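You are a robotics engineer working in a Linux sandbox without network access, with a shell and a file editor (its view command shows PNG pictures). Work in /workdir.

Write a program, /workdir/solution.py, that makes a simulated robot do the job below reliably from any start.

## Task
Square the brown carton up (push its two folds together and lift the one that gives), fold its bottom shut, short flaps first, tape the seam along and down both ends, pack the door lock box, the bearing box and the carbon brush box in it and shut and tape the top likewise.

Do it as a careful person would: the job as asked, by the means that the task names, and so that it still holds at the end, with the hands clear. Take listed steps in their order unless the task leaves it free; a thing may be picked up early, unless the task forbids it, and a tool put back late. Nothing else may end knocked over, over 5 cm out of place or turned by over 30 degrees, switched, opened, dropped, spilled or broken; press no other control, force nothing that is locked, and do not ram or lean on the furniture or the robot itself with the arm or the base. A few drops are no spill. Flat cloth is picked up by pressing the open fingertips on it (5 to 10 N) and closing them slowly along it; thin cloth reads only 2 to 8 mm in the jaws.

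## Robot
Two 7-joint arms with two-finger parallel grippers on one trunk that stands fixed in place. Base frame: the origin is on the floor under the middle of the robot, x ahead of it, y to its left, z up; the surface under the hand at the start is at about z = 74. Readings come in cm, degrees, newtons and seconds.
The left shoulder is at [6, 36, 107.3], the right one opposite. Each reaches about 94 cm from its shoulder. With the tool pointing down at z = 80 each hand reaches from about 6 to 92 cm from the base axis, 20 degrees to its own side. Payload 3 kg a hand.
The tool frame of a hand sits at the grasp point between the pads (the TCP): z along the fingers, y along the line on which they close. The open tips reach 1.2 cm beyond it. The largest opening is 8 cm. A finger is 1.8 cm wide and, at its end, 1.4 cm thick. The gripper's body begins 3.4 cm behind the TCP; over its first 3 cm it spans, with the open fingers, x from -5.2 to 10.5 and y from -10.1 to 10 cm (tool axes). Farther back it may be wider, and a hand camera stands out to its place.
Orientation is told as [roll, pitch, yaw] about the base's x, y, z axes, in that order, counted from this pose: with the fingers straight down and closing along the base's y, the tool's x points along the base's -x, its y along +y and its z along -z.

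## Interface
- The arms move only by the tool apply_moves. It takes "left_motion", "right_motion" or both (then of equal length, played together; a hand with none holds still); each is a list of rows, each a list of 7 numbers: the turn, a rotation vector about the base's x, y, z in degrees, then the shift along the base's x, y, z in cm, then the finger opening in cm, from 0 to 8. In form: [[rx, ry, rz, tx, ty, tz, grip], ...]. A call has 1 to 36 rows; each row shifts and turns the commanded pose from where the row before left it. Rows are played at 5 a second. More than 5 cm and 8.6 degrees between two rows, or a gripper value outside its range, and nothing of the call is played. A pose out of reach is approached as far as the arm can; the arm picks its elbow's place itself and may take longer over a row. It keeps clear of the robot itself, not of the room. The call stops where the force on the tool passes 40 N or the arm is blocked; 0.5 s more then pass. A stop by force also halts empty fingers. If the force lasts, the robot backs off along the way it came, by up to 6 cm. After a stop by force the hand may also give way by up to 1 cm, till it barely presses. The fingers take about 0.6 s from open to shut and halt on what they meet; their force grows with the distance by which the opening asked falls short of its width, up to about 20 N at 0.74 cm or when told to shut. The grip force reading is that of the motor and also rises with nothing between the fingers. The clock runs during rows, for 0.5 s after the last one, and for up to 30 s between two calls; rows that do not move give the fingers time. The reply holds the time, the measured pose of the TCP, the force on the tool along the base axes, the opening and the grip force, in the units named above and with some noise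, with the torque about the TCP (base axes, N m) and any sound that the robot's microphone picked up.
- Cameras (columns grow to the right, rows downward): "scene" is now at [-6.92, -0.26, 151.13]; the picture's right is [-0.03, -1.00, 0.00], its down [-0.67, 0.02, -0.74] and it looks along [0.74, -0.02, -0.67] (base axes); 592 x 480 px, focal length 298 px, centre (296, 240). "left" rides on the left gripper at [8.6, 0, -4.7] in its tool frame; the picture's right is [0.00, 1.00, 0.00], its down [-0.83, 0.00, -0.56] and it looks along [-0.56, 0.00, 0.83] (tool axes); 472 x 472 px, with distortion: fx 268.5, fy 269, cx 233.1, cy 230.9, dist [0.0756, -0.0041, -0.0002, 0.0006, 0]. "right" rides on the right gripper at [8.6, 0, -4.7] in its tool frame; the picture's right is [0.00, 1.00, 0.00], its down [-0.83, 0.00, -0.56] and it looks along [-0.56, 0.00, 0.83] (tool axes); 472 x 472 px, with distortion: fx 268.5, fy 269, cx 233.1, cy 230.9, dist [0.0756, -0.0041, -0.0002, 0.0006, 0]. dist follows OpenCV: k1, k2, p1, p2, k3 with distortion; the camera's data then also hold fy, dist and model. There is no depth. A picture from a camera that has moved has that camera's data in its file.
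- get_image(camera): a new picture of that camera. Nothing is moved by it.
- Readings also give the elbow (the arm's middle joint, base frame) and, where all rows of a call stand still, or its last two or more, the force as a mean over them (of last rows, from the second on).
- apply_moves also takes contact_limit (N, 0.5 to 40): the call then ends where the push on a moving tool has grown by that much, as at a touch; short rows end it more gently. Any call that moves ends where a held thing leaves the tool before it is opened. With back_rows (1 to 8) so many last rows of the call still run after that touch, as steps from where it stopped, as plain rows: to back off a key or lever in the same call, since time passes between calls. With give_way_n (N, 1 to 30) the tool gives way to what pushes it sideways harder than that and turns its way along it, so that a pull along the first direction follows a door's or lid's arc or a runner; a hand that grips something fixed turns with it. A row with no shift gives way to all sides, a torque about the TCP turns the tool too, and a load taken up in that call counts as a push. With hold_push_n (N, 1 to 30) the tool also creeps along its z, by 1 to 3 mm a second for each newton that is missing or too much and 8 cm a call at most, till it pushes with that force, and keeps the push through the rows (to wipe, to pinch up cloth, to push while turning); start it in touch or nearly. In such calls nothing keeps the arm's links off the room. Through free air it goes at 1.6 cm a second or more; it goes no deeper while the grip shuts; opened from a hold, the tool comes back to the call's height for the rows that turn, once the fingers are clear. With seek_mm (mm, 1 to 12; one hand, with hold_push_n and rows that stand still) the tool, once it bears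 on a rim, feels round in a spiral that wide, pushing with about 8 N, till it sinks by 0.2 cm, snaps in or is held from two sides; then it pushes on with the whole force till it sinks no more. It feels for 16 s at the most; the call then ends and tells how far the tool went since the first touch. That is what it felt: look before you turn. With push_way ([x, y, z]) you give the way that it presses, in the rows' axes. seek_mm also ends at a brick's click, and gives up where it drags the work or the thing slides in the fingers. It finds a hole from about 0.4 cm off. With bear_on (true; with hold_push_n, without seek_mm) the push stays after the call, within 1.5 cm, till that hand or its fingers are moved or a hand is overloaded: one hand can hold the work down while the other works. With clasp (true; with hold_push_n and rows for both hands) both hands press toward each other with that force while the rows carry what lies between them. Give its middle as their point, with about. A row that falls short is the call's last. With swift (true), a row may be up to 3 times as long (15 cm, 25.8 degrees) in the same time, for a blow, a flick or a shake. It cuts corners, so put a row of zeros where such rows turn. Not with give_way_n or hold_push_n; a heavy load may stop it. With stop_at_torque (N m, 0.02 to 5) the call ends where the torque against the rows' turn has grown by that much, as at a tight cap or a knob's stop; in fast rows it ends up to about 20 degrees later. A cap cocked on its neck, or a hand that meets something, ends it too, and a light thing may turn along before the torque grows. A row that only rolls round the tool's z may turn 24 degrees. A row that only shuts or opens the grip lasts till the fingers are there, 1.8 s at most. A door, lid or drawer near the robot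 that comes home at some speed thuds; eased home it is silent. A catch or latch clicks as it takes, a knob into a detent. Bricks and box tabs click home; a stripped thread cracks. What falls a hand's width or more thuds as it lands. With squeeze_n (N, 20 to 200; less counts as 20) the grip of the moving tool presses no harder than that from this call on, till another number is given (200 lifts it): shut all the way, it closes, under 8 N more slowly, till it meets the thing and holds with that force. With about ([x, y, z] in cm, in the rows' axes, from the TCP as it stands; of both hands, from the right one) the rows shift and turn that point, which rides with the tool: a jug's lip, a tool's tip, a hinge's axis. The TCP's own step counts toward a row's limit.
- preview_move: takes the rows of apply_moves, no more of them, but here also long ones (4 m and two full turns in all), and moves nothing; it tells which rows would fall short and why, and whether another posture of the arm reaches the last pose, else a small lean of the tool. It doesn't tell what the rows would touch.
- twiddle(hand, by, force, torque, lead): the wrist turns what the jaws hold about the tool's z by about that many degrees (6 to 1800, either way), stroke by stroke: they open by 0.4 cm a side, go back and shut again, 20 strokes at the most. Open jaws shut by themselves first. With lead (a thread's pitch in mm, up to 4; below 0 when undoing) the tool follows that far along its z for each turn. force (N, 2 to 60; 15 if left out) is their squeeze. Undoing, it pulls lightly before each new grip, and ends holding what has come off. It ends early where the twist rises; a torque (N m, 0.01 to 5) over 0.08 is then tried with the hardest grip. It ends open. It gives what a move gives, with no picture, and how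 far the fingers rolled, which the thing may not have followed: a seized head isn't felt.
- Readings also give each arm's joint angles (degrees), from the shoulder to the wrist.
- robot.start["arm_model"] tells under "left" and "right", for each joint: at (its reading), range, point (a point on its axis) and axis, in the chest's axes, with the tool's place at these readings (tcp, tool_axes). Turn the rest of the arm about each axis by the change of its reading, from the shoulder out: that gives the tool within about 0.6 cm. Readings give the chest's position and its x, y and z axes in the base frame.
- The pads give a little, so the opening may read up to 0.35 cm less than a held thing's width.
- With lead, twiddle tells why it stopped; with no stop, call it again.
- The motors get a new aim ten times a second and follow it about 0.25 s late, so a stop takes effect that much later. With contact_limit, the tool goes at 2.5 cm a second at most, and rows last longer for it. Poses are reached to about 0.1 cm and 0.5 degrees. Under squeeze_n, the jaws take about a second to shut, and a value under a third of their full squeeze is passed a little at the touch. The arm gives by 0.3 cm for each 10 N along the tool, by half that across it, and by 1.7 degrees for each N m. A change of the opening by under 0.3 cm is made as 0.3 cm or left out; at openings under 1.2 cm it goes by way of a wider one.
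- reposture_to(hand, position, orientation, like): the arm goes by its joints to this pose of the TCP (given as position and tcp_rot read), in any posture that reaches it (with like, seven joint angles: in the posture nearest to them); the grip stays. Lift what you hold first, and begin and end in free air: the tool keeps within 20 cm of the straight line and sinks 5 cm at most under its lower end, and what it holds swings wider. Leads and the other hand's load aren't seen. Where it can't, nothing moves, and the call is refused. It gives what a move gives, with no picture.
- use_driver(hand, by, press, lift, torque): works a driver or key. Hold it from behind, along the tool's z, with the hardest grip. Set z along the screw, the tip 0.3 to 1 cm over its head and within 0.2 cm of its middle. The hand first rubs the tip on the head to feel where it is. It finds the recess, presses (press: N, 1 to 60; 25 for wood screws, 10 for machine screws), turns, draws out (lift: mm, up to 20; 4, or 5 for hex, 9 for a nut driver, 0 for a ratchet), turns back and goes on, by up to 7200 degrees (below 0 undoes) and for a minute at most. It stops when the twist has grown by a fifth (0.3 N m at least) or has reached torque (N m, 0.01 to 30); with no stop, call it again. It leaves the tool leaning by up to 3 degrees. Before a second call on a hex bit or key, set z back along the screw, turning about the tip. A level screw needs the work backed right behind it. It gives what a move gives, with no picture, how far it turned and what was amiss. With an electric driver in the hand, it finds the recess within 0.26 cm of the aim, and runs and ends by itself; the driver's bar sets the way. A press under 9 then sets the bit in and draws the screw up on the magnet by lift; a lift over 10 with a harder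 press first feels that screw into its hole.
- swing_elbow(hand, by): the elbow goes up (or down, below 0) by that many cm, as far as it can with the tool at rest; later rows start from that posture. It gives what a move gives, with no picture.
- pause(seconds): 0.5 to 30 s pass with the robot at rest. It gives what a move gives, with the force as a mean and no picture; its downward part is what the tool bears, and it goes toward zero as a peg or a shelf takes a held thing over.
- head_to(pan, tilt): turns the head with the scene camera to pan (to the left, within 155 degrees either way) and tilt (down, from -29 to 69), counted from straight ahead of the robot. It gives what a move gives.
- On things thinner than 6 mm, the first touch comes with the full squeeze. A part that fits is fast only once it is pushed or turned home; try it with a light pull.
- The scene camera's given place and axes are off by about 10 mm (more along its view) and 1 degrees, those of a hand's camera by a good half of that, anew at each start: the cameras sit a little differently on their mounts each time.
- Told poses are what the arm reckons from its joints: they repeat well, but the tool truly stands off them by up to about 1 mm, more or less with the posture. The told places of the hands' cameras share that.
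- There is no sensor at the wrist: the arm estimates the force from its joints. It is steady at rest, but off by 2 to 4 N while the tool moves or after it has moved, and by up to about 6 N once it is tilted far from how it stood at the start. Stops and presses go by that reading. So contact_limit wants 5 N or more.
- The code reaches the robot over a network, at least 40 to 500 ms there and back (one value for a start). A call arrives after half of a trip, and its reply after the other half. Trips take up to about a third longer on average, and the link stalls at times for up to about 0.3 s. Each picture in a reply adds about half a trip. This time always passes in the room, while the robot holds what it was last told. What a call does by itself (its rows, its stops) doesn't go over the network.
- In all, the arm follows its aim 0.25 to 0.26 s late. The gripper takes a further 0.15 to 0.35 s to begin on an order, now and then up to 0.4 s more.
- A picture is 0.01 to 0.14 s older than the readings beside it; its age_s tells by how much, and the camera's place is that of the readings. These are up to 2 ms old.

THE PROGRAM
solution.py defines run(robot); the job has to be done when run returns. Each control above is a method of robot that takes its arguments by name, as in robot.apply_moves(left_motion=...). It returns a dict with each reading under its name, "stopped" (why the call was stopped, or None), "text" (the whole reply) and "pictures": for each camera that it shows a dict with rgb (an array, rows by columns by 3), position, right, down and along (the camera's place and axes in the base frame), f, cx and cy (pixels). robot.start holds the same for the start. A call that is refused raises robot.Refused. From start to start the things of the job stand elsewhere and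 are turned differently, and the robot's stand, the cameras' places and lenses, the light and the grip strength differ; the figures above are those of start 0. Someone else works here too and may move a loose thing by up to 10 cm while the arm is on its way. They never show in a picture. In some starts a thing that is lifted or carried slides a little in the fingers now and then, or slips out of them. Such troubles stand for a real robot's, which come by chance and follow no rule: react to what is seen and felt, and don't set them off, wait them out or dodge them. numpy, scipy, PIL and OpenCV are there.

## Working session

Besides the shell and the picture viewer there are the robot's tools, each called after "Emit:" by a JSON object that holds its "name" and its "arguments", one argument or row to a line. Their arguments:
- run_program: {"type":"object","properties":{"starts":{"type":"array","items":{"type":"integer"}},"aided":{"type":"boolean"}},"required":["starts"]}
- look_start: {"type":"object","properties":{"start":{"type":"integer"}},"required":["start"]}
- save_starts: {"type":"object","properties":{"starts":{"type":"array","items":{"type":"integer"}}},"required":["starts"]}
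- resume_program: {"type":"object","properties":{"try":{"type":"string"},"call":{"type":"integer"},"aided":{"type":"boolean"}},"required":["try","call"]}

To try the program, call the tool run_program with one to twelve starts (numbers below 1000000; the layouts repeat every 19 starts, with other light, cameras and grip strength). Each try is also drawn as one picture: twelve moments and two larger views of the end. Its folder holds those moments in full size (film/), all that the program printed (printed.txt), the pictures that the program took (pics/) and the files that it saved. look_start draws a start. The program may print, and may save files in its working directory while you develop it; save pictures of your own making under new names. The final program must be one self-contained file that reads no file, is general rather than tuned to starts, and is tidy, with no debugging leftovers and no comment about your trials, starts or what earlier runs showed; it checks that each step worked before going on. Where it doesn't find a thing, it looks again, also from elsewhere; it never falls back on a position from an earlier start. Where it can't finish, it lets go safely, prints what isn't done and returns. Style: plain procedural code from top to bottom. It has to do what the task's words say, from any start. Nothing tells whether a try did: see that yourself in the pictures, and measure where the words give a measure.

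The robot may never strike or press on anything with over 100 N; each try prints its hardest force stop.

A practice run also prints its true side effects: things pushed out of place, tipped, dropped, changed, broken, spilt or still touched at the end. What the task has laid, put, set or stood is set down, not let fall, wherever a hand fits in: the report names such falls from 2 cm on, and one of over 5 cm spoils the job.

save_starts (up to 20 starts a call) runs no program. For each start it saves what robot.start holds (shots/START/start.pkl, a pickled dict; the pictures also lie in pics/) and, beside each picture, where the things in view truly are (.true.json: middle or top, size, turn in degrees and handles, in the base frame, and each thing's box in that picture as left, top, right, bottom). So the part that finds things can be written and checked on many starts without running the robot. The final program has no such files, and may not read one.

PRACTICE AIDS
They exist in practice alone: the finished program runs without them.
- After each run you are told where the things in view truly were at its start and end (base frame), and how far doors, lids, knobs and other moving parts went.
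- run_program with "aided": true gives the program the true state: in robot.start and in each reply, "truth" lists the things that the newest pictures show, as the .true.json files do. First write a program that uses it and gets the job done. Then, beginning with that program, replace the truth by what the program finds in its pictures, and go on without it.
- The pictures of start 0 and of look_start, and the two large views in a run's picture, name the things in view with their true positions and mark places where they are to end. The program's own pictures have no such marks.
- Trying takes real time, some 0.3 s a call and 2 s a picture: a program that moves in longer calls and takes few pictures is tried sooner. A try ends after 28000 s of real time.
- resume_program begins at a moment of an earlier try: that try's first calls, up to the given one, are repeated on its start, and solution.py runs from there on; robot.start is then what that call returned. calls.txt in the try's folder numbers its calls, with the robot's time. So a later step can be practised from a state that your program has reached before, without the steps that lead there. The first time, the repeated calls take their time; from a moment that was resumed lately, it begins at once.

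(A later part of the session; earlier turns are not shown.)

```bash
cd /workdir; ls; ls runs | tail -30; wc -l dev/p/*.py; cat runs/080*/debug.txt | tail -80
```

```text
dev
pics
runs
shots
solution.py
start0
073_start130
073_start131
073_start132
073_start133
073_start135
074_start134
074_start136
074_start137
074_start138
074_start139
074_start140
074_start141
074_start142
074_start143
074_start152
075_start143
076_start139
077_start136
078_start136
079_start144
079_start145
079_start146
079_start147
079_start148
079_start149
079_start150
079_start151
079_start155
079_start158
080_start158
    290 dev/p/a_head.py
    116 dev/p/b_truth.py
    755 dev/p/c_steps.py
     45 dev/p/d_check.py
    227 dev/p/v1.py
    233 dev/p/v1_sift.py
    166 dev/p/v2.py
     43 dev/p/x1.py
     12 dev/p/x2.py
     27 dev/p/x3.py
      9 dev/p/x4.py
     22 dev/p/x5.py
     28 dev/p/x6.py
     19 dev/p/x7.py
     34 dev/p/x8.py
     40 dev/p/z_run.py
   2066 total
      c619 pause t1484.7 | l [63.2, -6.0, 85.9] F[-1, 0, 18] w6.93 | r [79.7, -57.5, 76.2] F[-2, 2, 0] w2.18  
      c620 apply t1488.1 | l [63.2, -6.0, 85.9] F[-1, 0, 18] w6.93 | r [73.5, -55.8, 76.2] F[-1, 2, 0] w2.18  
      c621 apply t1491.1 | l [63.2, -6.0, 85.9] F[0, -1, 18] w6.93 | r [73.4, -55.9, 88.2] F[0, 2, 0] w4.98  
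      c622 apply t1494.1 | l [63.2, -6.0, 85.9] F[-1, 0, 18] w6.93 | r [77.9, -52.7, 103.9] F[-1, 2, 0] w7.99  
  see find tape gun [ 82.9 -56. ] -0.0 share 0.93 [] moved [-0.2 -0.1] ERR [-0.15 -0.07] -0.0 
  see find tape gun [ 87.1 -56. ] 0.0 share 0.74 [] moved [ 4.  -0.2] ERR [ 4.07 -0.15] 0.0 
      c624 apply t1498.3 | l [63.2, -6.0, 85.9] F[-1, 0, 18] w6.93 | r [82.9, -55.8, 84.9] F[-1, 2, 0] w4.98  
  see still_at tape gun [ 83.1 -56. ] 0.0 share 0.82 [] moved [0.3 0. ] ERR [ 0.15 -0.06] 0.0 
      c626 apply t1500.2 | l [63.2, -6.0, 85.9] F[0, -1, 18] w6.93 | r [82.9, -55.9, 78.9] F[-2, 3, -1] w4.98  
      c627 apply t1502.2 | l [63.2, -6.0, 85.9] F[-1, -1, 18] w6.93 | r [82.9, -55.8, 75.9] F[-1, 1, 1] w4.98  
      c628 apply t1504.1 | l [63.2, -6.0, 85.9] F[0, -1, 17] w6.93 | r [82.9, -55.8, 76.0] F[-2, 2, 3] w2.18  
      c629 pause t1505.5 | l [63.2, -6.0, 85.9] F[0, -1, 17] w6.93 | r [82.9, -55.8, 76.0] F[-3, 2, 5] w2.21  
      c631 apply t1508.0 | l [63.2, -6.0, 85.9] F[-1, 0, 18] w6.93 | r [82.9, -55.8, 80.3] F[0, 2, -6] w2.18  
  seat tape gun 0.771 0.999
      c633 apply t1510.5 | l [63.2, -6.0, 85.9] F[0, 0, 18] w6.93 | r [72.0, -55.8, 83.0] F[0, 3, -2] w2.18  
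      c634 apply t1511.5 | l [63.2, -6.0, 85.9] F[-1, 0, 18] w6.93 | r [71.9, -55.8, 82.9] F[0, 3, -3] w2.18  
      c635 apply t1515.1 | l [63.2, -6.0, 85.9] F[-1, 0, 18] w6.96 | r [70.2, -29.8, 107.7] F[1, 4, 1] w2.18  
      c636 apply t1517.1 | l [63.2, -6.0, 85.9] F[0, -1, 18] w6.96 | r [76.2, -23.2, 107.1] F[2, 3, 5] w2.9  
      c637 pause t1519.4 | l [63.2, -6.0, 85.9] F[0, -1, 18] w6.96 | r [76.2, -23.2, 107.1] F[2, 4, 5] w2.9  
CHECK drop 2 0.04 [  6. -17. 107.] ([5.5, -11.2, 76.9], -170.0, 0)
the gun was dropped
      c639 apply t1522.2 | l [60.6, -5.8, 96.9] F[-1, 0, -1] w7.0 | r [76.3, -23.2, 107.1] F[2, 4, 5] w2.9  
      c640 apply t1526.0 | l [43.9, 35.0, 108.1] F[-1, -1, 0] w7.99 | r [76.2, -23.2, 107.1] F[1, 4, 4] w2.9  
dropped t1526 | l [43.9, 35.0, 108.1] F[-1, -1, 0] w7.99 q[34, -35, -30, 147, -18, 65, 16] | r [76.2, -23.2, 107.1] F[1, 4, 4] w2.9 q[-3, 34, -3, 87, 81, 87, 38] 
   gun ([75.4, -17.1, 76.9], -170.0, 0, [74.0, 79.8], [[84.3, -13.8, 76.9]])
      c642 apply t1530.8 | l [44.0, 35.0, 108.0] F[-1, 0, -1] w7.99 | r [73.4, -22.6, 104.6] F[-1, 2, 1] w7.95  
  see find tape gun [ 78.3 -14.8] -169.8 share 0.89 [] moved [2.1 8.4] ERR [-0.24  0.03] 0.2 
  see find tape gun [ 89.  -13.1] 7.7 share 0.69 [] moved [12.7 10.1] ERR [10.41  1.74] -2.3 
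      c644 apply t1536.1 | l [63.3, -6.1, 95.0] F[0, -1, -1] w7.0 | r [73.4, -22.6, 104.6] F[-1, 2, 0] w7.95  
      c645 apply t1537.7 | l [63.4, -6.1, 87.3] F[0, 0, 6] w7.0 | r [73.4, -22.6, 104.6] F[-1, 1, 0] w7.95  
      c646 apply t1540.3 | l [63.4, -6.2, 86.6] F[-1, 0, 6] w7.06 | r [73.4, -22.6, 104.6] F[-1, 2, 0] w7.95  stopped in row 8 (left hand): the force on the tool changed by as much as was asked; the commanded pose now lies on the row's line, as far along as the tool got
      c647 apply t1542.9 | l [63.2, 1.8, 86.5] F[0, -6, 6] w7.03 | r [73.4, -22.7, 104.6] F[-1, 1, 0] w7.95  
      c648 apply t1544.5 | l [63.3, 2.1, 91.1] F[-2, 0, -2] w7.0 | r [73.4, -22.6, 104.6] F[-1, 1, 0] w7.95  
      c649 apply t1548.3 | l [43.9, 35.1, 108.0] F[2, 0, 0] w7.99 | r [73.4, -22.6, 104.6] F[-2, 3, 1] w7.95  
      c650 apply t1550.6 | l [44.0, 35.1, 108.0] F[0, 1, 0] w7.99 | r [72.5, -18.6, 87.2] F[0, 3, 0] w0.92  
      c651 apply t1552.0 | l [44.0, 35.1, 108.0] F[0, 0, 0] w7.99 | r [72.5, -18.6, 82.1] F[-1, 1, 1] w0.92  
      c652 apply t1554.4 | l [44.0, 35.1, 108.0] F[0, 0, 0] w7.99 | r [72.4, -18.5, 81.2] F[-1, 2, 1] w0.92  stopped in row 8 (right hand): the force on the tool changed by as much as was asked; the commanded pose now lies on the row's line, as far along as the tool got
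      c653 apply t1561.8 | l [44.0, 35.1, 108.0] F[1, 0, -1] w7.99 | r [68.1, -52.8, 81.2] F[-1, 5, 8] w0.92  
      c654 apply t1563.2 | l [44.0, 35.0, 108.0] F[0, 0, -2] w7.99 | r [68.0, -52.8, 85.8] F[-2, 2, 0] w0.92  
      c655 apply t1565.8 | l [44.0, 35.1, 108.0] F[0, 2, -1] w7.99 | r [66.9, -49.8, 104.5] F[-1, 2, 0] w7.99  
  see find tape gun [ 73.6 -47.6] -165.3 share 0.93 [] moved [-0.4  1.4] ERR [-0.24 -0.01] -0.3 
  see find tape gun [ 84.  -44.9] 13.8 share 0.67 [] moved [10.   4.1] ERR [10.15  2.65] -1.2 
      c657 apply t1569.7 | l [44.0, 35.1, 108.0] F[-1, 2, -1] w7.99 | r [82.8, -45.2, 85.2] F[-2, 1, 1] w5.02  
      c658 apply t1571.1 | l [44.0, 35.0, 108.0] F[0, 2, 0] w7.99 | r [82.8, -45.2, 79.1] F[-1, 2, 0] w5.02  
      c659 apply t1573.1 | l [44.0, 35.1, 108.0] F[-1, 2, 0] w7.99 | r [82.8, -45.2, 76.2] F[-1, 2, 1] w5.02  
      c660 apply t1574.9 | l [44.0, 35.1, 108.0] F[-1, 2, 0] w7.99 | r [82.8, -45.2, 76.1] F[0, 2, 1] w2.21  
      c661 pause t1576.2 | l [44.0, 35.1, 108.0] F[-1, 2, 0] w7.99 | r [82.8, -45.2, 76.1] F[0, 2, 1] w2.21  
      c662 apply t1579.7 | l [44.0, 35.0, 108.0] F[0, 1, 1] w7.99 | r [85.4, -44.2, 76.2] F[-1, 3, -1] w2.18  
a hand fell 4 cm short of its aim
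      c663 apply t1580.9 | l [44.0, 35.1, 108.0] F[0, 1, 1] w7.99 | r [85.4, -44.2, 76.1] F[-1, 2, 4] w2.18  
      c664 apply t1584.4 | l [44.0, 35.1, 108.0] F[-1, 1, 1] w7.99 | r [85.4, -44.2, 87.6] F[-2, 4, 0] w4.98  
      c665 apply t1587.8 | l [44.0, 35.0, 108.0] F[0, 1, -1] w7.99 | r [66.7, -48.6, 104.5] F[-1, 3, 1] w7.99  
  see find tape gun [ 78.9 -51.2] -132.9 share 0.95 [] moved [ 5.3 -3.6] ERR [-0.26 -0.13] -0.9 
  see find tape gun [ 85.4 -43.7] -316.1 share 0.43 [] moved [11.8  3.9] ERR [6.26 7.39] -4.1 
      c667 apply t1592.2 | l [44.0, 35.1, 108.0] F[0, 2, -2] w7.99 | r [85.4, -44.3, 85.3] F[-2, 2, 2] w4.98  
      c668 apply t1593.6 | l [44.0, 35.0, 108.0] F[0, 1, -1] w7.99 | r [85.3, -44.4, 79.1] F[0, 2, 0] w4.98  
      c669 apply t1595.6 | l [44.0, 35.0, 108.0] F[-1, 1, -1] w7.99 | r [85.3, -44.3, 76.2] F[-1, 4, 0] w4.98  
      c670 apply t1597.6 | l [44.0, 35.1, 108.0] F[-1, 1, -1] w7.99 | r [85.3, -44.3, 76.2] F[0, 3, 0] w2.21  
      c671 pause t1598.9 | l [44.0, 35.0, 108.0] F[-1, 1, -1] w7.99 | r [85.3, -44.3, 76.2] F[-2, 4, 1] w2.21  
      c672 apply t1605.9 | l [44.0, 35.1, 108.0] F[0, 1, 0] w7.99 | r [82.0, -50.9, 76.2] F[-2, 3, 0] w2.18  
      c673 apply t1609.0 | l [44.0, 35.0, 108.0] F[-1, 1, -1] w7.99 | r [82.0, -51.0, 88.1] F[-1, 2, -1] w4.98  
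      c674 apply t1615.0 | l [44.0, 35.0, 108.0] F[-2, 1, -1] w7.99 | r [80.2, -54.7, 102.3] F[-2, 1, -1] w7.99  
  see find tape gun [ 88.6 -57.3] -43.7 share 0.98 [] moved [-0.4  0.2] ERR [-0.1  -0.02] -0.7 
  see find tape gun [ 88.1 -57.5] -45.7 share 0.48 [] moved [-0.9 -0.1] ERR [-0.63 -0.25] -2.7 
      c676 apply t1618.6 | l [44.0, 35.1, 108.0] F[-1, 1, -1] w7.99 | r [81.7, -50.8, 85.1] F[0, 1, 0] w4.98  
      c677 apply t1620.0 | l [44.0, 35.0, 108.0] F[-1, 2, -1] w7.99 | r [81.8, -50.8, 79.1] F[0, 2, -1] w4.98  
      c678 apply t1622.0 | l [44.0, 35.1, 108.0] F[-1, 2, -1] w7.99 | r [81.7, -50.8, 76.1] F[0, 2, 0] w4.98  
      c679 apply t1623.8 | l [44.0, 35.1, 108.0] F[-1, 2, -1] w7.99 | r [81.8, -50.8, 76.1] F[0, 3, 0] w2.18  
      c680 pause t1625.1 | l [44.0, 35.1, 108.0] F[-1, 2, -1] w7.99 | r [81.7, -50.8, 76.1] F[0, 3, -1] w2.18  
      c681 apply t1629.8 | l [44.0, 35.1, 108.0] F[-1, 1, 0] w7.99 | r [79.5, -58.0, 76.1] F[1, 4, 0] w2.18  
      c682 apply t1632.9 | l [44.0, 35.1, 108.0] F[0, 0, 0] w7.99 | r [79.4, -58.0, 88.1] F[-2, 3, 0] w4.98  
      c683 apply t1635.5 | l [44.0, 35.1, 108.0] F[0, 0, -1] w7.99 | r [79.6, -53.0, 102.3] F[-1, 2, 1] w7.99  
  see find tape gun [ 88.9 -57.5] 3.3 share 0.95 [] moved [-0.1 -0. ] ERR [-0.09  0.01] 0.3 
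  see find tape gun [ 88.6 -56.8] 6.9 share 0.46 [] moved [-0.4  0.6] ERR [-0.4   0.66] 3.9 
      c685 apply t1641.0 | l [44.0, 35.1, 108.0] F[-1, 1, 1] w7.99 | r [49.9, 0.2, 95.3] F[0, 3, 0] w7.99  
      c687 apply t1645.1 | l [60.1, 15.9, 113.8] F[0, 1, 0] w7.99 | r [60.2, -12.0, 113.8] F[-1, 3, 0] w7.99  
  see fit carton [68.1  2.3] -0.5 share 0.84 [ 0  0 -2 -3 -3] moved [-1.8  0.3] ERR [-0.11  0.  ] 0.5 batf=50 baw=93 fbof=90 ftf=50 ltf=89 lw=87 rtf=89 rw=87
  see fit carton [68.1  2.3] -0.6 share 0.96 [ 0  0  5  3 -3] moved [-1.9  0.3] ERR [-0.13 -0.  ] 0.4 batf=50 baw=93 fbof=90 ftf=50 ltf=89 lw=87 rtf=89 rw=87
tape [ 4.  5.  9. 40. 24.  7.  7.  4.  7.  3.  5.  3.  3.]
CHECK back 186 [-3.2  8.3  0. ] -1
```

```bash
cd /workdir/dev; cat build.py; cat p/x8.py; cat p/a_head.py
```

```text
# build.py MODE [stop=N] [from=RUNDIR:STAGE]
import sys,pickle,glob
rd=lambda n:open('/workdir/dev/p/'+n).read()
mode=sys.argv[1]; o=dict(a.split('=') for a in sys.argv[2:])
def loadall(p):
    out=[]
    with open(p,'rb') as f:
        while True:
            try: out.append(pickle.load(f))
            except EOFError: return out
res=None
if 'from' in o:
    d,n=o['from'].split(':'); d=sorted(glob.glob('/workdir/runs/'+d+'*'),key=len)[0]
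    st=[s for s in loadall(d+'/stages.pkl') if s[0]==int(n)][-1]
    res=pickle.dumps(st); print('resume',d[9:],'call',st[1])
tail=rd('z_run.py')%(res,int(o.get('stop',99)))
if mode=='truth': s=rd('a_head.py')+rd('b_truth.py')%open('/workdir/dev/edges.pkl','rb').read()+rd('c_steps.py')+tail
elif mode=='check': s=rd('a_head.py')+rd('v1.py')+rd('v2.py')+rd('c_steps.py')+rd('d_check.py')+tail
else:
    import re
    s=rd('a_head.py')+rd('v1.py')+rd('v2.py')+rd('c_steps.py')
    s=''.join(l for l in s.splitlines(True) if not re.match(r"\s*(note\(|print\('(touch'|tape'|  seat|   elbow))",l))
if 'x' in o: s+=rd(o['x'])
compile(s,'solution.py','exec'); open('/workdir/solution.py','w').write(s)

import random as _rnd
_R = _rnd.SystemRandom(); _go = go; _D = {'at': None, 'n': 0}
DROPS = 4
def go(left=None, right=None, site=BASE, **kw):
    if _D['at'] and right and inspect.stack()[1].function == 'tape_seam':
        _D['n'] += 1
        if _D['n'] == _D['at']:
            _D['at'] = None
            robot = state['robot']; plain = robot.apply_moves; f = _R.uniform(0.65, 1) if _D['n'] == 1 else _R.uniform(0, 0.75)
            def dropping(right_motion, **o):
                k = int(f * len(right_motion)); rows = [r[:6] + [0.0 if i < k - 2 else 2.9] for i, r in enumerate(right_motion[:k + 3])]
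                return plain(right_motion=rows + [[0] * 6 + [2.9]] * 3, **o)
            robot.apply_moves = dropping
            try: _go(left, right, site, **kw)
            except Trouble: pass
            del robot.apply_moves
            state['right'] = opened(measured('right'), 2.9)
            wait(1.5); snap('scene', 'dropped'); g = state['T'].get('red tape gun')
            print('CHECK drop', _D['n'], round(f, 2), np.round(state['right'][0] - site[0]), g and (np.round(g['centre'] - site[0], 1).tolist(), g['yaw'], g['tilt']))
            raise Slipped('the gun was dropped')
    return _go(left, right, site, **kw)
def probe(rim):
    for _ in range(DROPS):
        if apart(state['carton'], state['spot']) > 2 or abs(state['carton'][1]) > 6:
            reshape(state['form'], centre, rim)
        _D.update(n=0, at=_R.choice([1, 2, 2, 2]))
        t = state['reply']['time']
        if not attempt(use_gun, rim):
            travel(left=rest_pose('left')); note('dropped', 'scene')
            return_gun()
        tape_holds(rim)
        print('CHECK back', round(state['reply']['time'] - t), np.round(state['carton'][0] - state['spot'][0], 1), round(state['carton'][1]))
STEPS = tuple((n, probe if f is tape_shut else f, a) for n, f, a in STEPS)
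"""Square up a flat carton, tape its bottom, pack three boxes in it and tape its top.

Lengths are in cm and angles in degrees. A pose is (position, rotation matrix, finger opening).
A site is (position on the floor, yaw): a frame with x away from the robot and y to its left.
"""
import cv2
import numpy as np
from scipy.ndimage import map_coordinates
from scipy.optimize import least_squares
from scipy.spatial.transform import Rotation

X, Y, Z = np.eye(3)
BASE = (np.zeros(3), 0.0)
SIDE = {'left': 1, 'right': -1}
TABLE = 74.0
SAFE = 108.0                                # tool height that clears the carton with its flaps up
REACH = 78.5                                # level distance from a shoulder for an upright tool
WRIST = 22.0                                # from the grasp point back to the wrist
CAMERA = np.array([8.6, 0.0, -4.7])         # hand camera in the tool frame
FINGER_ROW = 305                            # picture row below which the fingers hide things

LONG, SHORT = 10.15, 7.2                    # from the carton's middle to its end and side walls
BOARD, WALL, FLAP = 0.35, 10.1, 7.1         # board thickness, wall height, flap length
BOTTOM_RIM, TOP_RIM = 91.2, 84.25           # height of the long flaps' hinges, bottom up and top up
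FLARE = -50.0                               # lean of the top flaps once they are bent out of the way
FLARED = (25.3, 31.2)                       # the carton's size along x and y with those flaps out
ALONG, ACROSS = np.eye(3), np.array([Y, -X, Z]).T   # the carton with its length along x and along y
BOXES = {'door lock box': (9.2, 5.2, 4.0), 'bearing box': (5.2, 5.2, 2.0), 'carbon brush box': (7.5, 4.0, 2.6)}
HUB = (7.15, 2.7, 79.2)                     # top of the tape roll's hub on the gun's site
ROLLER = np.array([-17.9, -3.5, -1.0])      # the held gun's roller in the tool frame
MID_YAW = 33.0                              # tool yaw in the middle of the wrist's range
GUN_LEAN = 12.0                             # lean of the hand at which the gun's handle rests against it

# Each thing's tint against the table's, and how far it may stray sideways from that.
COLOURS = {'carton': ((0.165, 0.18), 0.4), 'tape gun': ((0.9, -0.02), 0.22), 'door lock box': ((-0.25, -0.42), 0.45),
           'bearing box': ((0.14, 0.85), 0.17), 'carbon brush box': ((0.7, -0.02), 0.22), 'tape': ((0.42, 0.7), 0.25)}

state = {}


class Trouble(Exception):
    """A step did not work."""


class Slipped(Trouble):
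    """A held thing left the fingers."""


# ---------------------------------------------------------------- geometry

def cos(angle):
    return np.cos(np.radians(angle))


def sin(angle):
    return np.sin(np.radians(angle))


def unit(vector):
    return np.asarray(vector, float) / np.linalg.norm(vector)


def turn_about(axis, angle):
    return Rotation.from_rotvec(unit(axis) * angle, degrees=True).as_matrix()


def rotz(angle):
    return np.array([[cos(angle), -sin(angle), 0], [sin(angle), cos(angle), 0], [0, 0, 1]])


def wrap(angle, period=360):
    return (angle + period / 2) % period - period / 2


def axes(z, x):
    """Tool rotation with the fingers along z and the camera's side toward x."""
    z = unit(z)
    x = unit(x - z * (np.asarray(x) @ z))
    return np.column_stack([x, np.cross(z, x), z])


def upright(yaw=0.0, lean=0.0):
    """Fingers down, the camera's side at the back, leaning forward by lean."""
    return rotz(yaw) @ axes([sin(lean), 0, -cos(lean)], -X)


def yaw_of(rotation):
    """A tool's yaw, counted within the range that the wrist turns through."""
    return wrap(np.degrees(np.arctan2(-rotation[0, 1], rotation[1, 1])) - MID_YAW) + MID_YAW


def pose(point, rotation, opening, part=(0, 0, 0)):
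    """The pose that brings a part of the tool to a point."""
    return np.asarray(point, float) - rotation @ np.asarray(part, float), rotation, opening


def raised(target, by):
    return target[0] + Z * by, target[1], target[2]


def opened(target, opening):
    return target[0], target[1], opening


def site_at(x, y, yaw):
    return np.array([x, y, 0.0]), float(yaw)


def point_on(site, point):
    return site[0] + np.asarray(point, float) @ rotz(site[1]).T


def pose_on(site, target):
    return point_on(site, target[0]), rotz(site[1]) @ target[1], target[2]


def between(site, goal, share):
    return site[0] + (goal[0] - site[0]) * share, site[1] + (goal[1] - site[1]) * share


def apart(site, other):
    return np.linalg.norm((site[0] - other[0])[:2])


def stretch(hand, point):
    """Level distance of a point from a hand's shoulder."""
    return np.hypot(point[0] - 6, point[1] - 36 * SIDE[hand])


def bearing(hand, point):
    """Heading of a point from a hand's shoulder."""
    return np.degrees(np.arctan2(point[1] - 36 * SIDE[hand], point[0] - 6))


def gap_to(points, site, size):
    """Least level distance of points from a rectangle, below 0 inside it."""
    over = np.abs((np.atleast_2d(points) - site[0]) @ rotz(site[1]))[:, :2] - np.array(size[:2]) / 2
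    return (np.linalg.norm(np.maximum(over, 0), axis=1) + np.minimum(over.max(axis=1), 0)).min()


def footprint(site, size):
    steps = np.linspace(-0.5, 0.5, 5)
    return point_on(site, [[a * size[0], b * size[1], 0] for a in steps for b in steps])


# ---------------------------------------------------------------- moving

def measured(hand):
    reply = state['reply']
    rotation = Rotation.from_euler('xyz', reply[hand + '_tcp_rot'], degrees=True).as_matrix() @ upright()
    return np.array(reply[hand + '_position'], float), rotation, state[hand][2]


def width(hand):
    return state['reply'][hand + '_gripper_width']


def wait(seconds):
    state['reply'] = state['robot'].pause(seconds=seconds)


def go(left=None, right=None, site=BASE, step=3.5, turn=7.5, **options):
    """Move through lists of poses given on a site. Tells whether a touch ended the move early."""
    paths = {hand: [state[hand]] + [pose_on(site, p) for p in path]
             for hand, path in (('left', left), ('right', right)) if path}
    rows = {hand: [] for hand in paths}
    for i in range(1, len(left or right) + 1):
        legs = {hand: (Rotation.from_matrix(path[i][1] @ path[i - 1][1].T).as_rotvec(degrees=True),
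                       path[i][0] - path[i - 1][0], path[i][2]) for hand, path in paths.items()}
        count = max(1, *(int(np.ceil(max(np.linalg.norm(spin) / turn, np.linalg.norm(shift) / step) - 1e-6))
                         for spin, shift, _ in legs.values()))
        for hand, (spin, shift, opening) in legs.items():
            rows[hand] += [[*map(float, spin / count), *map(float, shift / count), float(opening)]] * count
    stopped, state['heard'] = None, ''
    for first in range(0, max(map(len, rows.values())), 36):
        motions = {hand + '_motion': hand_rows[first:first + 36] for hand, hand_rows in rows.items()}
        state['reply'] = state['robot'].apply_moves(**motions, **options)
        state['heard'] += str(state['reply'].get('heard') or '')
        stopped = state['reply']['stopped']
        if stopped:
            break
    missed = 0
    for hand, path in paths.items():
        state[hand] = path[-1]
        missed = max(missed, np.linalg.norm(measured(hand)[0] - path[-1][0]))
    if stopped or missed > 2.5 or 'hold_push_n' in options:
        for hand in SIDE if stopped else paths:
            state[hand] = measured(hand)
    if stopped and 'left the tool' in stopped:
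        raise Slipped('a held thing slipped from the fingers')
    if stopped and 'as much as was asked' not in stopped:
        raise Trouble(stopped)
    if not stopped and missed > 2.5 and 'hold_push_n' not in options:
        raise Trouble('a hand fell %.0f cm short of its aim' % missed)
    return bool(stopped)


def go_both(pairs, site, **options):
    return go([pair[0] for pair in pairs], [pair[1] for pair in pairs], site, **options)


def at_height(hand, target, height):
    """A pose raised to a height at least, and drawn toward the shoulder if the arm is too short for that."""
    point, rotation, opening = raised(target, max(0, height - target[0][2]))
    wrist = point - WRIST * rotation[:, 2]
    beyond = stretch(hand, wrist) - np.interp(wrist[2], [120, 130, 140], [REACH + 0.5, REACH - 2.5, REACH - 7])
    return point - max(0, beyond) * rotz(bearing(hand, wrist)) @ X, rotation, opening


def travel(left=None, right=None, site=BASE, height=SAFE):
    """Bring hands that are in free air to poses: up to a clear height, across and down."""
    paths = {}
    for hand, target in (('left', left), ('right', right)):
        if target:
            start = state[hand] = measured(hand)
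            target = pose_on(site, target)
            high, yaws = at_height(hand, start, height), (yaw_of(start[1]), yaw_of(target[1]))
            unwound = pose(high[0], upright(np.mean(yaws)), high[2]) if np.ptp(yaws) > 170 else high
            paths[hand] = [high, at_height(hand, unwound, height), at_height(hand, target, height), target]
    go(**paths, step=4.5)


def elbows_up(*hands, allowed=60):
    """Keep the arms in the posture that leaves their wrists the most room."""
    for hand in hands:
        position, orientation, joints = (list(state['reply'][hand + key]) for key in ('_position', '_tcp_rot', '_joint angles'))
        if abs(joints[2]) > allowed:
            posture = [wrap(joints[0] + joints[2]), -10, 0, 120, 0, 60, joints[6]]
            try:
                state['reply'] = state['robot'].reposture_to(hand=hand, position=position, orientation=orientation, like=posture)
            except state['robot'].Refused:
                state['reply'] = state['robot'].swing_elbow(hand=hand, by=25)
            print('   elbow', hand, joints, state['reply'][hand + '_joint angles'], state['reply'][hand + '_elbow'], state['reply']['time'])
            state[hand] = measured(hand)


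def rest_pose(hand):
    return pose([44, 40 * SIDE[hand] - 5, SAFE], upright(), 8)


def grip(hand, opening, squeeze=200):
    go(**{hand: [opened(state[hand], opening)] * 3}, squeeze_n=squeeze)


def set_down(hand, target):
    """Lower a held thing until it bears on something or the hand is at a pose, and let it go."""
    go(**{hand: [target]}, step=0.4, contact_limit=8 if hand == 'left' else 12)
    let_go(hand)


def let_go(hand, rise=12):
    free = opened(state[hand], min(8, max(5, width(hand) + 1.8)))
    go(**{hand: [free] * 4 + [raised(free, rise)]}, step=2.5)


def back_off():
    """After a trouble: set down what is held and draw both hands back and up."""
    for hand in SIDE:
        try:
            point, rotation, opening = state[hand] = measured(hand)
            if opening == 0 and width(hand) > 0.15:
                set_down(hand, raised(state[hand], TABLE + 1.7 - point[2] if width(hand) > 1.5 else 0))
            elif point[2] < SAFE - 8:
                clear = pose(point - 4 * rotation[:, 2] + Z, rotation, opening)
                go(**{hand: [clear, raised(clear, 8)]}, step=2)
        except Trouble as trouble:
            print(trouble)


def attempt(action, *arguments):
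    """Tells whether an action went through. If not, the hands back off."""
    try:
        action(*arguments)
        return True
    except Trouble as trouble:
        print(trouble)
        back_off()
        return False


def gaze(target, heading, distance, lean=0.0, opening=8):
    """The pose from which a hand's camera has a target clear of the fingers in its picture."""
    rotation = upright(heading, lean)
    return pose(target, rotation, opening, CAMERA + distance * np.array([-sin(24), 0, cos(24)]))


def gaze_from_shoulder(hand, target, distance, aside):
    """A gaze turned aside from the line from the shoulder, leaning forward as much as the reach asks."""
    views = [gaze(target, bearing(hand, target) + aside, distance, lean) for lean in range(0, 41, 5)]
    return next((view for view in views if stretch(hand, view[0] - WRIST * view[1][:, 2]) < REACH - 6), views[-1])
```

```bash
cd /workdir/dev; sed -n 1,400p p/c_steps.py
```

```text
# ---------------------------------------------------------------- the boxes

def lift(hand, name, held, strict):
    """Lift a gripped thing a little and tell whether it is held, if strict just as it was gripped. If not, it is let go."""
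    state['as gripped'] = held_pixels(hand, name)
    try:
        go(**{hand: [raised(held, 4.5)]}, step=1)
        if not (has_slid(hand, name) and strict):
            return True
        print('the %s slid in the fingers' % name)
        set_down(hand, held)
    except Slipped:
        print('the %s slipped from the fingers' % name)
        let_go(hand)
    return False


def box_grips(box, obstacles):
    """Upright grips on a box, the best first."""
    site, size = box
    grips = []
    for quarter in range(4):
        length, across = (size[0], size[1]) if quarter % 2 == 0 else (size[1], size[0])
        yaw = wrap(site[1] + 90 * quarter)
        if across > 6 or not -125 <= yaw <= 85:
            continue
        for shift in (0, -0.2 * length, 0.2 * length):
            for opening in (min(8, across + 2.6), across + 1.2):
                point = point_on((site[0], yaw), [shift, 0, max(TABLE + 1.7, TABLE + size[2] - 1.2)])
                fingers = point_on((point, yaw), [[x, side * (opening / 2 + y), 0]
                                                  for x in (-0.9, 0.9) for y in (0, 1, 2) for side in (-1, 1)])
                room = min([1.0] + [gap_to(fingers, *other) for other in obstacles])
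                cost = abs(yaw + 20) / 400 + abs(shift) / 8 - opening / 6 - room
                if stretch('left', point) <= REACH:
                    grips.append((cost, pose(point, upright(yaw), opening)))
    return [target for _, target in sorted(grips, key=lambda pair: pair[0])]


def end_grips(box, obstacles):
    """Leaning grips on one end of a long box; once the tool is upright, the other end hangs low."""
    site, size = box
    grips = []
    for opening in (size[1] + 2.4, size[1] + 1.4):
        for yaw in (wrap(site[1]), wrap(site[1] + 180)):
            point = point_on((site[0], yaw), [size[0] / 2 - 1.6, 0, TABLE + size[2] - 0.6])
            rotation = upright(yaw, -22)
            fingers = point_on((point, yaw), [[x, side * (opening / 2 + y), 0]
                                              for x in (-1, 2) for y in (0, 2) for side in (-1, 1)])
            clear = all(gap_to(fingers, *other) > 0.2 for other in obstacles)
            if size[0] > 9 and clear and -135 <= yaw <= 96 and stretch('left', point - WRIST * rotation[:, 2]) <= REACH - 2:
                grips.append(pose(point, rotation, opening))
    return grips


def others(name):
    return [thing for other, thing in state['on table'].items() if other != name]


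def slide(hand, press, site, goal):
    """Press the fingertips on a light thing at a pose on its site and slide it to another site."""
    go(**{hand: [raised(press, 1.0)]}, site=site, step=2)
    go(**{hand: [raised(press, -0.6)]}, site=site, step=0.2, contact_limit=6)
    press = raised(press, state[hand][0][2] - press[0][2])
    go(**{hand: [pose_on(between(site, goal, share), press) for share in np.linspace(0, 1, 9)]},
       step=1.2, turn=3, hold_push_n=7, push_way=[0, 0, -1])
    go(**{hand: [raised(state[hand], 5)]}, step=2)


def draw_box(name, heading, far):
    """Reach out to a box along a heading and draw it back that far, where there is room."""
    def room(goal):
        corners = footprint((goal[0], site[1]), size)
        return on_table(corners, 1), min([2.0] + [gap_to(corners, *other) for other in others(name)])

    site, size = state['on table'][name]
    start = (site[0], heading)
    goal = max(((site[0] - rotz(heading + aside) @ X * far / cos(aside), heading) for aside in (0, -25, 25, -45, 45)), key=room)
    press = pose([0, 0, TABLE + size[2]], upright(0, 30), 1.0, (0.9, 0, 1.2))
    travel(left=raised(press, 4), site=goal, height=95)
    go(left=[raised(press, 4)], site=start, step=2)
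    slide('left', press, start, goal)
    state['on table'][name] = ((goal[0], site[1]), size)


def take_box(name, *kinds):
    """Take a box by the first kind of grip that it offers, and lift it a little. Gives the grip."""
    for tries in range(10):
        site, size = find_box(name)
        grips = [target for grips_of in kinds for target in grips_of((site, size), others(name))]
        if 'carton' not in state['on table'] and gap_to(site[0], state['carton'], FLARED) < 9:
            wrists = {heading: site[0] - 11 * rotz(heading) @ X for heading in (-90, -75, -60)}
            heading = next((heading for heading in wrists if stretch('left', wrists[heading]) < REACH - 1), -45)
            attempt(draw_box, name, heading, (state['carton'][0][1] + 28 - site[0][1]) / sin(-heading))
            continue
        if not grips:
            draw_box(name, bearing('left', site[0]), max(2, stretch('left', site[0]) - REACH + 3))
            continue
        target = grips[0]
        travel(left=raised(target, 8), height=88)
        if not still_at('left', name, box_shape(size), site):
            continue
        go(left=[raised(target, 3)])
        if go(left=[target], step=0.5, contact_limit=12):
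            go(left=[raised(target, 8)])
            continue
        grip('left', 0)
        if min(abs(width('left') - side) for side in size[:2]) > 0.7:
            go(left=[target] * 3 + [raised(target, 8)])
        elif lift('left', name, opened(target, 0), tries < 4):
            return opened(target, 0)
    raise Trouble('the %s could not be gripped' % name)


def lost_box(name):
    """It is to be looked for under the hand."""
    print('the %s slipped from the fingers' % name)
    site, size = state['on table'][name]
    state['on table'][name] = (site_at(*state['left'][0][:2], site[1]), size)
    let_go('left')


def out_of_the_way(site, size):
    corners = footprint(site, size)
    local = (corners - state['spot'][0]) @ rotz(state['spot'][1])
    return local[:, 1].min() >= 29 or local[:, 0].min() >= 23


def parking_site(name):
    """A free place near the table's front edge, beside the room that the hands need at the carton."""
    size = state['on table'][name][1]
    best = None
    for x in np.arange(-8, 24, 1.0):
        for y in np.arange(31, 48, 1.0):
            for yaw in (0, 90):
                site = (point_on(state['spot'], [x, y, 0]), state['spot'][1] + yaw)
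                corners = footprint(site, size)
                if stretch('left', site[0]) > REACH - 2 or not out_of_the_way(site, size) or not on_table(corners, 1.5):
                    continue
                room = min([4.2] + [gap_to(corners, *other) for other in others(name)])
                cost = x + 0.2 * y + yaw / 90 - 20 * room - 30 * bool(end_grips((site, size), others(name)))
                if room > 0.8 and (best is None or cost < best[0]):
                    best = cost, site
    if best is None:
        raise Trouble('there is no room to put the %s aside' % name)
    return best[1]


def put_aside(name):
    for _ in range(4):
        goal = parking_site(name)
        held = take_box(name, box_grips)
        site, size = state['on table'][name]
        swing = wrap(goal[1] - site[1] + yaw_of(held[1]) + 30, 180) - yaw_of(held[1]) - 30
        local = (held[0] - site[0], held[1], 0)
        way = [pose_on(between((site[0], 0), (goal[0], swing), share), local) for share in np.linspace(0, 1, 4)]
        try:
            go(left=[raised(point, 4.7) for point in way], step=3)
            if width('left') < 1:
                raise Slipped()
            set_down('left', raised(way[-1], -0.1))
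            state['on table'][name] = (goal, size)
            return
        except Slipped:
            lost_box(name)
    raise Trouble('the %s could not be put aside' % name)


def make_room():
    names = sorted(BOXES, key=lambda name: -state['on table'][name][0][0][1])
    names.sort(key=lambda name: stretch('left', state['on table'][name][0][0]) > REACH - 0.5)
    for name in names:
        if not out_of_the_way(*state['on table'][name]):
            put_aside(name)
    travel(left=rest_pose('left'), height=95)


def lower_into_carton(name, held):
    """Set the held box on the pile in the middle, or beside it where the pile would get too high."""
    site, size = state['on table'][name]
    by_its_end, hanging = held[1][2, 2] > -0.99, held[0][2] - TABLE
    ahead = 2.4 if by_its_end else 0.9 - (held[0] - site[0]) @ held[1][:, 0]
    # It is carried low until it is well away from the table's edges.
    go(left=[pose([state['edge'] + 13, state['carton'][0][1] + 31, held[0][2] + 4.7], held[1], 0)], step=3)
    for aside, lowest in ((0, 80.35 if by_its_end else 80.45), (5.4, 81.2), (-5.4, 81.2)):
        target = pose([ahead, aside, lowest], upright(), 0)
        travel(left=raised(target, 3.5 + hanging), site=state['carton'], height=(94 if by_its_end else 91.5) + hanging)
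        if width('left') < 1:
            raise Slipped()
        go(left=[target], site=state['carton'], step=0.3, contact_limit=8)
        if by_its_end or state['left'][0][2] - hanging + size[2] < TOP_RIM:
            break
    let_go('left', 96.5 - state['left'][0][2])


def pack(name):
    for _ in range(4):
        held = take_box(name, end_grips, box_grips)
        try:
            lower_into_carton(name, held)
        except Slipped:
            lost_box(name)
            travel(left=pose([1, 0, 96.5], upright(), 8), site=state['carton'], height=97)
        if box_is_packed(name, state['carton']):
            del state['on table'][name]
            return
    raise Trouble('the %s is not in the carton' % name)


# ---------------------------------------------------------------- squaring the carton up

def bring_flat_carton():
    """Slide the flat carton to the working spot. Its site lies under the middle of its lower wall."""
    middle = np.array([0, -7.0, 0])
    for _ in range(6):
        flat = find_flat()
        if np.abs(flat[0] - state['spot'][0]).max() < 2 and abs(flat[1] - state['spot'][1]) < 7:
            return flat
        start = (point_on(flat, middle), flat[1])
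        goal = (point_on(state['spot'], middle), state['spot'][1])
        press = pose([-1, 0, TABLE + 1.0], upright(), 8, (0, 0, 1.2))
        travel(right=raised(press, 5), site=start, height=95)
        slide('right', press, start, goal)
        state['carton'] = state['spot']
    raise Trouble('the flat carton could not be brought into reach')


def open_flat_carton(flat):
    # Squeeze the two folds together; the right one gives and is led up along its arc.
    rotation = axes([0, -sin(4), -cos(4)], Y)

    def squeeze(inward, fold, height):
        return (pose([0, 10 - inward, TABLE + 0.3], rotation, 0, (-0.9, 0, 1.2)),
                pose([0, -fold + inward, TABLE + height], rotation, 0, (0.9, 0, 1.2)))

    def arc(angle, inward):
        return squeeze(inward, 10 + 14 * cos(angle), 14 * sin(angle) - 0.3)

    wide = squeeze(-1.5, 24, 0.2)
    travel(raised(wide[0], 6), raised(wide[1], 6), flat, height=95)
    if not still_at('left', 'carton', flat_shape(), flat, 0.2):
        raise Trouble('the flat carton has moved')
    go_both([(raised(wide[0], 1.2), raised(wide[1], 1.2))], flat, step=1.2)
    go_both([wide, squeeze(0, 24, 0.2)], flat, step=0.3)
    go_both([squeeze(0.2 * i, 24, 0.2 + 0.15 * i) for i in range(1, 9) for _ in range(2)], flat)
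    push = (state['reply']['left_wrist_force'][1] - state['reply']['right_wrist_force'][1]) / 2
    go_both([squeeze(1.6 + np.clip((31 - push) / 17, 0, 0.4), 24, 1.5)] * 2, flat)
    note('squeezed')
    go_both([arc(*step) for step in ((10, 0.9), (15, 0.6), (20, 0.45), (30, 0.35), (40, 0.3), (50, 0.3))], flat, step=0.5)
    note('lifted')
    go(right=[arc(angle, 0)[1] for angle in (40, 30, 20)] + [squeeze(0, 26, 4)[1]], site=flat, step=1)
    go_both([squeeze(-2, 24, 4), (raised(squeeze(-3, 24, 4)[0], 14), raised(squeeze(-3, 24, 4)[1], 10))], flat)
    note('released')

    # With the left hand as a stop, the right one rolls the walls on and past square, since they spring back.
    def stop(y, height=0.3):
        return pose([0, y, TABLE + height], axes([0, -cos(40), -sin(40)], Z), 0, (-0.9, 0, 1.2))

    def roll(angle, lift, back=0.0):
        fold = 10 + 14 * cos(angle) + BOARD * sin(angle)
        point = [0, -fold + 5.4 - back, TABLE + 0.7 + 14 * sin(angle) + lift]
        return pose(point, axes([0, sin(20), -cos(20)], -X), 4.5, (0, 2.25, 1.2))

    go([pose_on(BASE, (raised(stop(13), 14)[0], upright(), 0)), stop(13, 10)],
       [raised(roll(20, 0, 3), 10), raised(roll(20, 0, 3), 6)], flat)
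    go([stop(12.3), stop(10.8)], [roll(20, 0.4, 2.5), roll(20, 0.2, 1.2)], flat, step=1)
    go(right=[roll(20, 0.2)] + [roll(angle, np.interp(angle, [60, 70, 80], [0.1, -0.1, -0.5])) for angle in range(30, 81, 10)]
       + [roll(83, -1.4)], site=flat, step=0.7)
    note('80')
    go(left=[stop(14, 3), stop(22, 22)], site=flat)
    note('alone')
    go(right=[roll(90, -1.4), roll(100, -1.3)], site=flat, step=0.7)
    note('100')
    go(right=[roll(110, -1.0), roll(120, -0.7), roll(128, -0.5), roll(134, -0.5)], site=flat, step=0.7)
    note('over')
    go(right=[roll(angle, -0.3) for angle in (130, 120, 110, 100, 90)] + [roll(90, 3, 1.5), roll(90, 8, 3)], site=flat, step=0.9)


# ---------------------------------------------------------------- turning the carton

def clasp(point, half, roll):
    """Both hands on the walls that face sideways, that far from a point and rolled about the line between them."""
    up = turn_about(Y, roll) @ Z
    return [pose(point + side * half * Y, axes(-side * cos(25) * Y - sin(25) * up, up), 6, (0.9, 0, 1.2))
            for side in (1, -1)]


def tip_over(site, half, point, roll, ahead, beyond, height):
    """Take the carton between both hands at a point and tip it away from the robot by a quarter turn.

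    It is set down that far ahead of the working spot, with the hands that far beyond its middle and at that height.
    """
    point, half = np.array(point, float), half + BOARD / 2
    goal = (point_on(state['spot'], X * (ahead + beyond)), state['spot'][1])
    tight = half - 0.5
    travel(*clasp(point + Z * 10, half + 3.5, roll), site)
    go_both([clasp(point, half + 2.5, roll), clasp(point, half + 0.8, roll)], site, step=2.5)
    go_both([clasp(point, tight, roll)], site, step=0.3)
    note('clasped')
    go_both([clasp(point * [1, 1, 0] + Z * 92, tight, roll)], site, step=1.5)
    go_both([[pose_on(between(site, goal, share), hand)
              for hand in clasp(point * [1 - share, 1, 0] + Z * 92, tight, roll + 90 * share)]
             for share in np.linspace(0, 1, 19)[1:]], BASE, turn=5.5)
    state['carton'] = (point_on(state['spot'], X * ahead), state['spot'][1])
    go_both([clasp(Z * (height + 1), tight, roll + 90)], goal, step=1.5)
    go_both([clasp(Z * height, tight, roll + 90), clasp(Z * height, half + 0.8, roll + 90)], goal, step=0.4)
    go_both([clasp(Z * height, half + 2.5, roll + 90), clasp(Z * (height + 10), half + 3.5, roll + 90),
             clasp(Z * SAFE - X * 5, half + 7, -45)], goal)


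def centre(site, rim):
    """Take the carton between both hands and slide it back to the working spot."""
    def at(gap, up=0.0):
        return clasp(Z * (rim - 3.5 + up), SHORT + BOARD / 2 + gap, 0)

    travel(*at(3.5, 10), site)
    go_both([at(2.5), at(0.8)], site, step=2.5)
    go_both([at(-0.5)], site, step=0.3)
    go_both([[pose_on(between(site, state['spot'], share), hand) for hand in at(-0.5)] for share in (0.5, 1)],
            BASE, step=0.6, turn=2)
    go_both([at(2.5), at(3.5, 10)], state['spot'], step=1.5)
    state['carton'] = state['spot']


def spin(site, half, rim, flare, spot):
    """Pinch the near flap and turn the carton on the table until that flap is on the right."""
    def pinch(opening, back=0.0, angle=0.4 * flare):
        along = turn_about(Y, 0.4 * flare) @ Z
        point = -X * half + Z * rim + turn_about(Y, angle) @ Z * 5.5
        return pose(point + along * back, axes(-along, -Y), opening)

    goal = (spot[0], spot[1] + 90)
    travel(rest_pose('left'), pose_on(site, pinch(5, 7, flare)))
    go(right=[pinch(5, 0, flare), pinch(5)], site=site, step=1.5)
    grip('right', 0)
    if width('right') < 0.1:
        go(right=[pinch(5)] * 3 + [pinch(5, 7)], site=site)
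        raise Trouble('the flap was not caught')
    go(right=[raised(pose_on(between(site, goal, share), pinch(0)), 0.1) for share in np.linspace(0, 1, 19)[1:]], turn=5)
    go(right=[pinch(5)] * 3 + [pinch(5, 7)], site=goal)
    state['carton'] = spot


# ---------------------------------------------------------------- the flaps

def on_flaps(half, hinge, angle, radius, lean, up=0.0, gap=0.9):
    """Each hand with its inner finger at the flap on its side, which leans inward by angle."""
    poses = []
    for side in (1, -1):
        out = Y * side
        along, face = Z * cos(angle) - out * sin(angle), out * cos(angle) + Z * sin(angle)
        point = out * half + Z * (hinge + up) + along * radius + face * gap
        poses.append(pose(point, axes(-Z * cos(lean) - out * sin(lean), -X), 8, (0, -side * 4.7, 0.5)))
    return poses


def raise_flaps(site, half, hinge):
    """Reach under the two flared flaps at the sides and bend them in until they spring back to upright."""
    def at(angle, radius=4.3, up=0.0):
        return clasp(Z * (hinge + radius * cos(angle) + up), half + 0.2 - radius * sin(angle), 0)

    travel(*at(-85, 9, 10), site)
    go_both([at(-85, 9), at(-75, 6)], site, step=2)
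    go_both([at(angle) for angle in range(-65, 46, 10)], site, step=1)
    note('raised')
    go_both([at(20), at(-10), at(-40, 6), at(-40, 6, 10)], site, step=1.5)


def fold_short_flaps(site, rim):
    """Fold them far into the carton, so that they spring back to level."""
    def at(angle, up=0.0):
        radius = np.interp(angle, [-50, 0, 90, 170], [6.5, 4, 3, 3.2])
        return on_flaps(LONG, rim - BOARD, angle, radius, np.interp(angle, [-50, 0, 100, 160], [35, 20, 20, 0]), up)

    travel(*at(-30, 8), site)
    go_both([at(-30)], site, step=2)
    go_both([at(angle) for angle in range(-20, 171, 10)], site, step=1)
    note('short in')
    go_both([at(angle) for angle in range(160, 70, -10)] + [at(60, 12)], site, step=1.5)


def fold_long_flaps(site, rim):
    """Crease them level; they spring back half way."""
    def at(angle, up=0.0):
        return on_flaps(SHORT, rim, angle, np.interp(angle, [-50, 0, 90], [6.5, 5, 3.5]), 35, up)

    travel(*at(-30, 9), site)
    go_both([at(-30)], site, step=2)
    go_both([at(angle) for angle in [*range(-20, 81, 10), 88]], site, step=1)
    note('long in')
    go_both([at(60), at(30), at(0), at(0, 10)], site, step=1.5)


def bend_flaps_out(site, half, hinge):
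    def at(angle, up=0.0, gap=-0.9):
        return on_flaps(half, hinge, angle, 4.8, 20, up, gap)

    travel(*at(12, 9, -1.2), site)
    go_both([at(12, 0, -1.2)], site, step=2)
```

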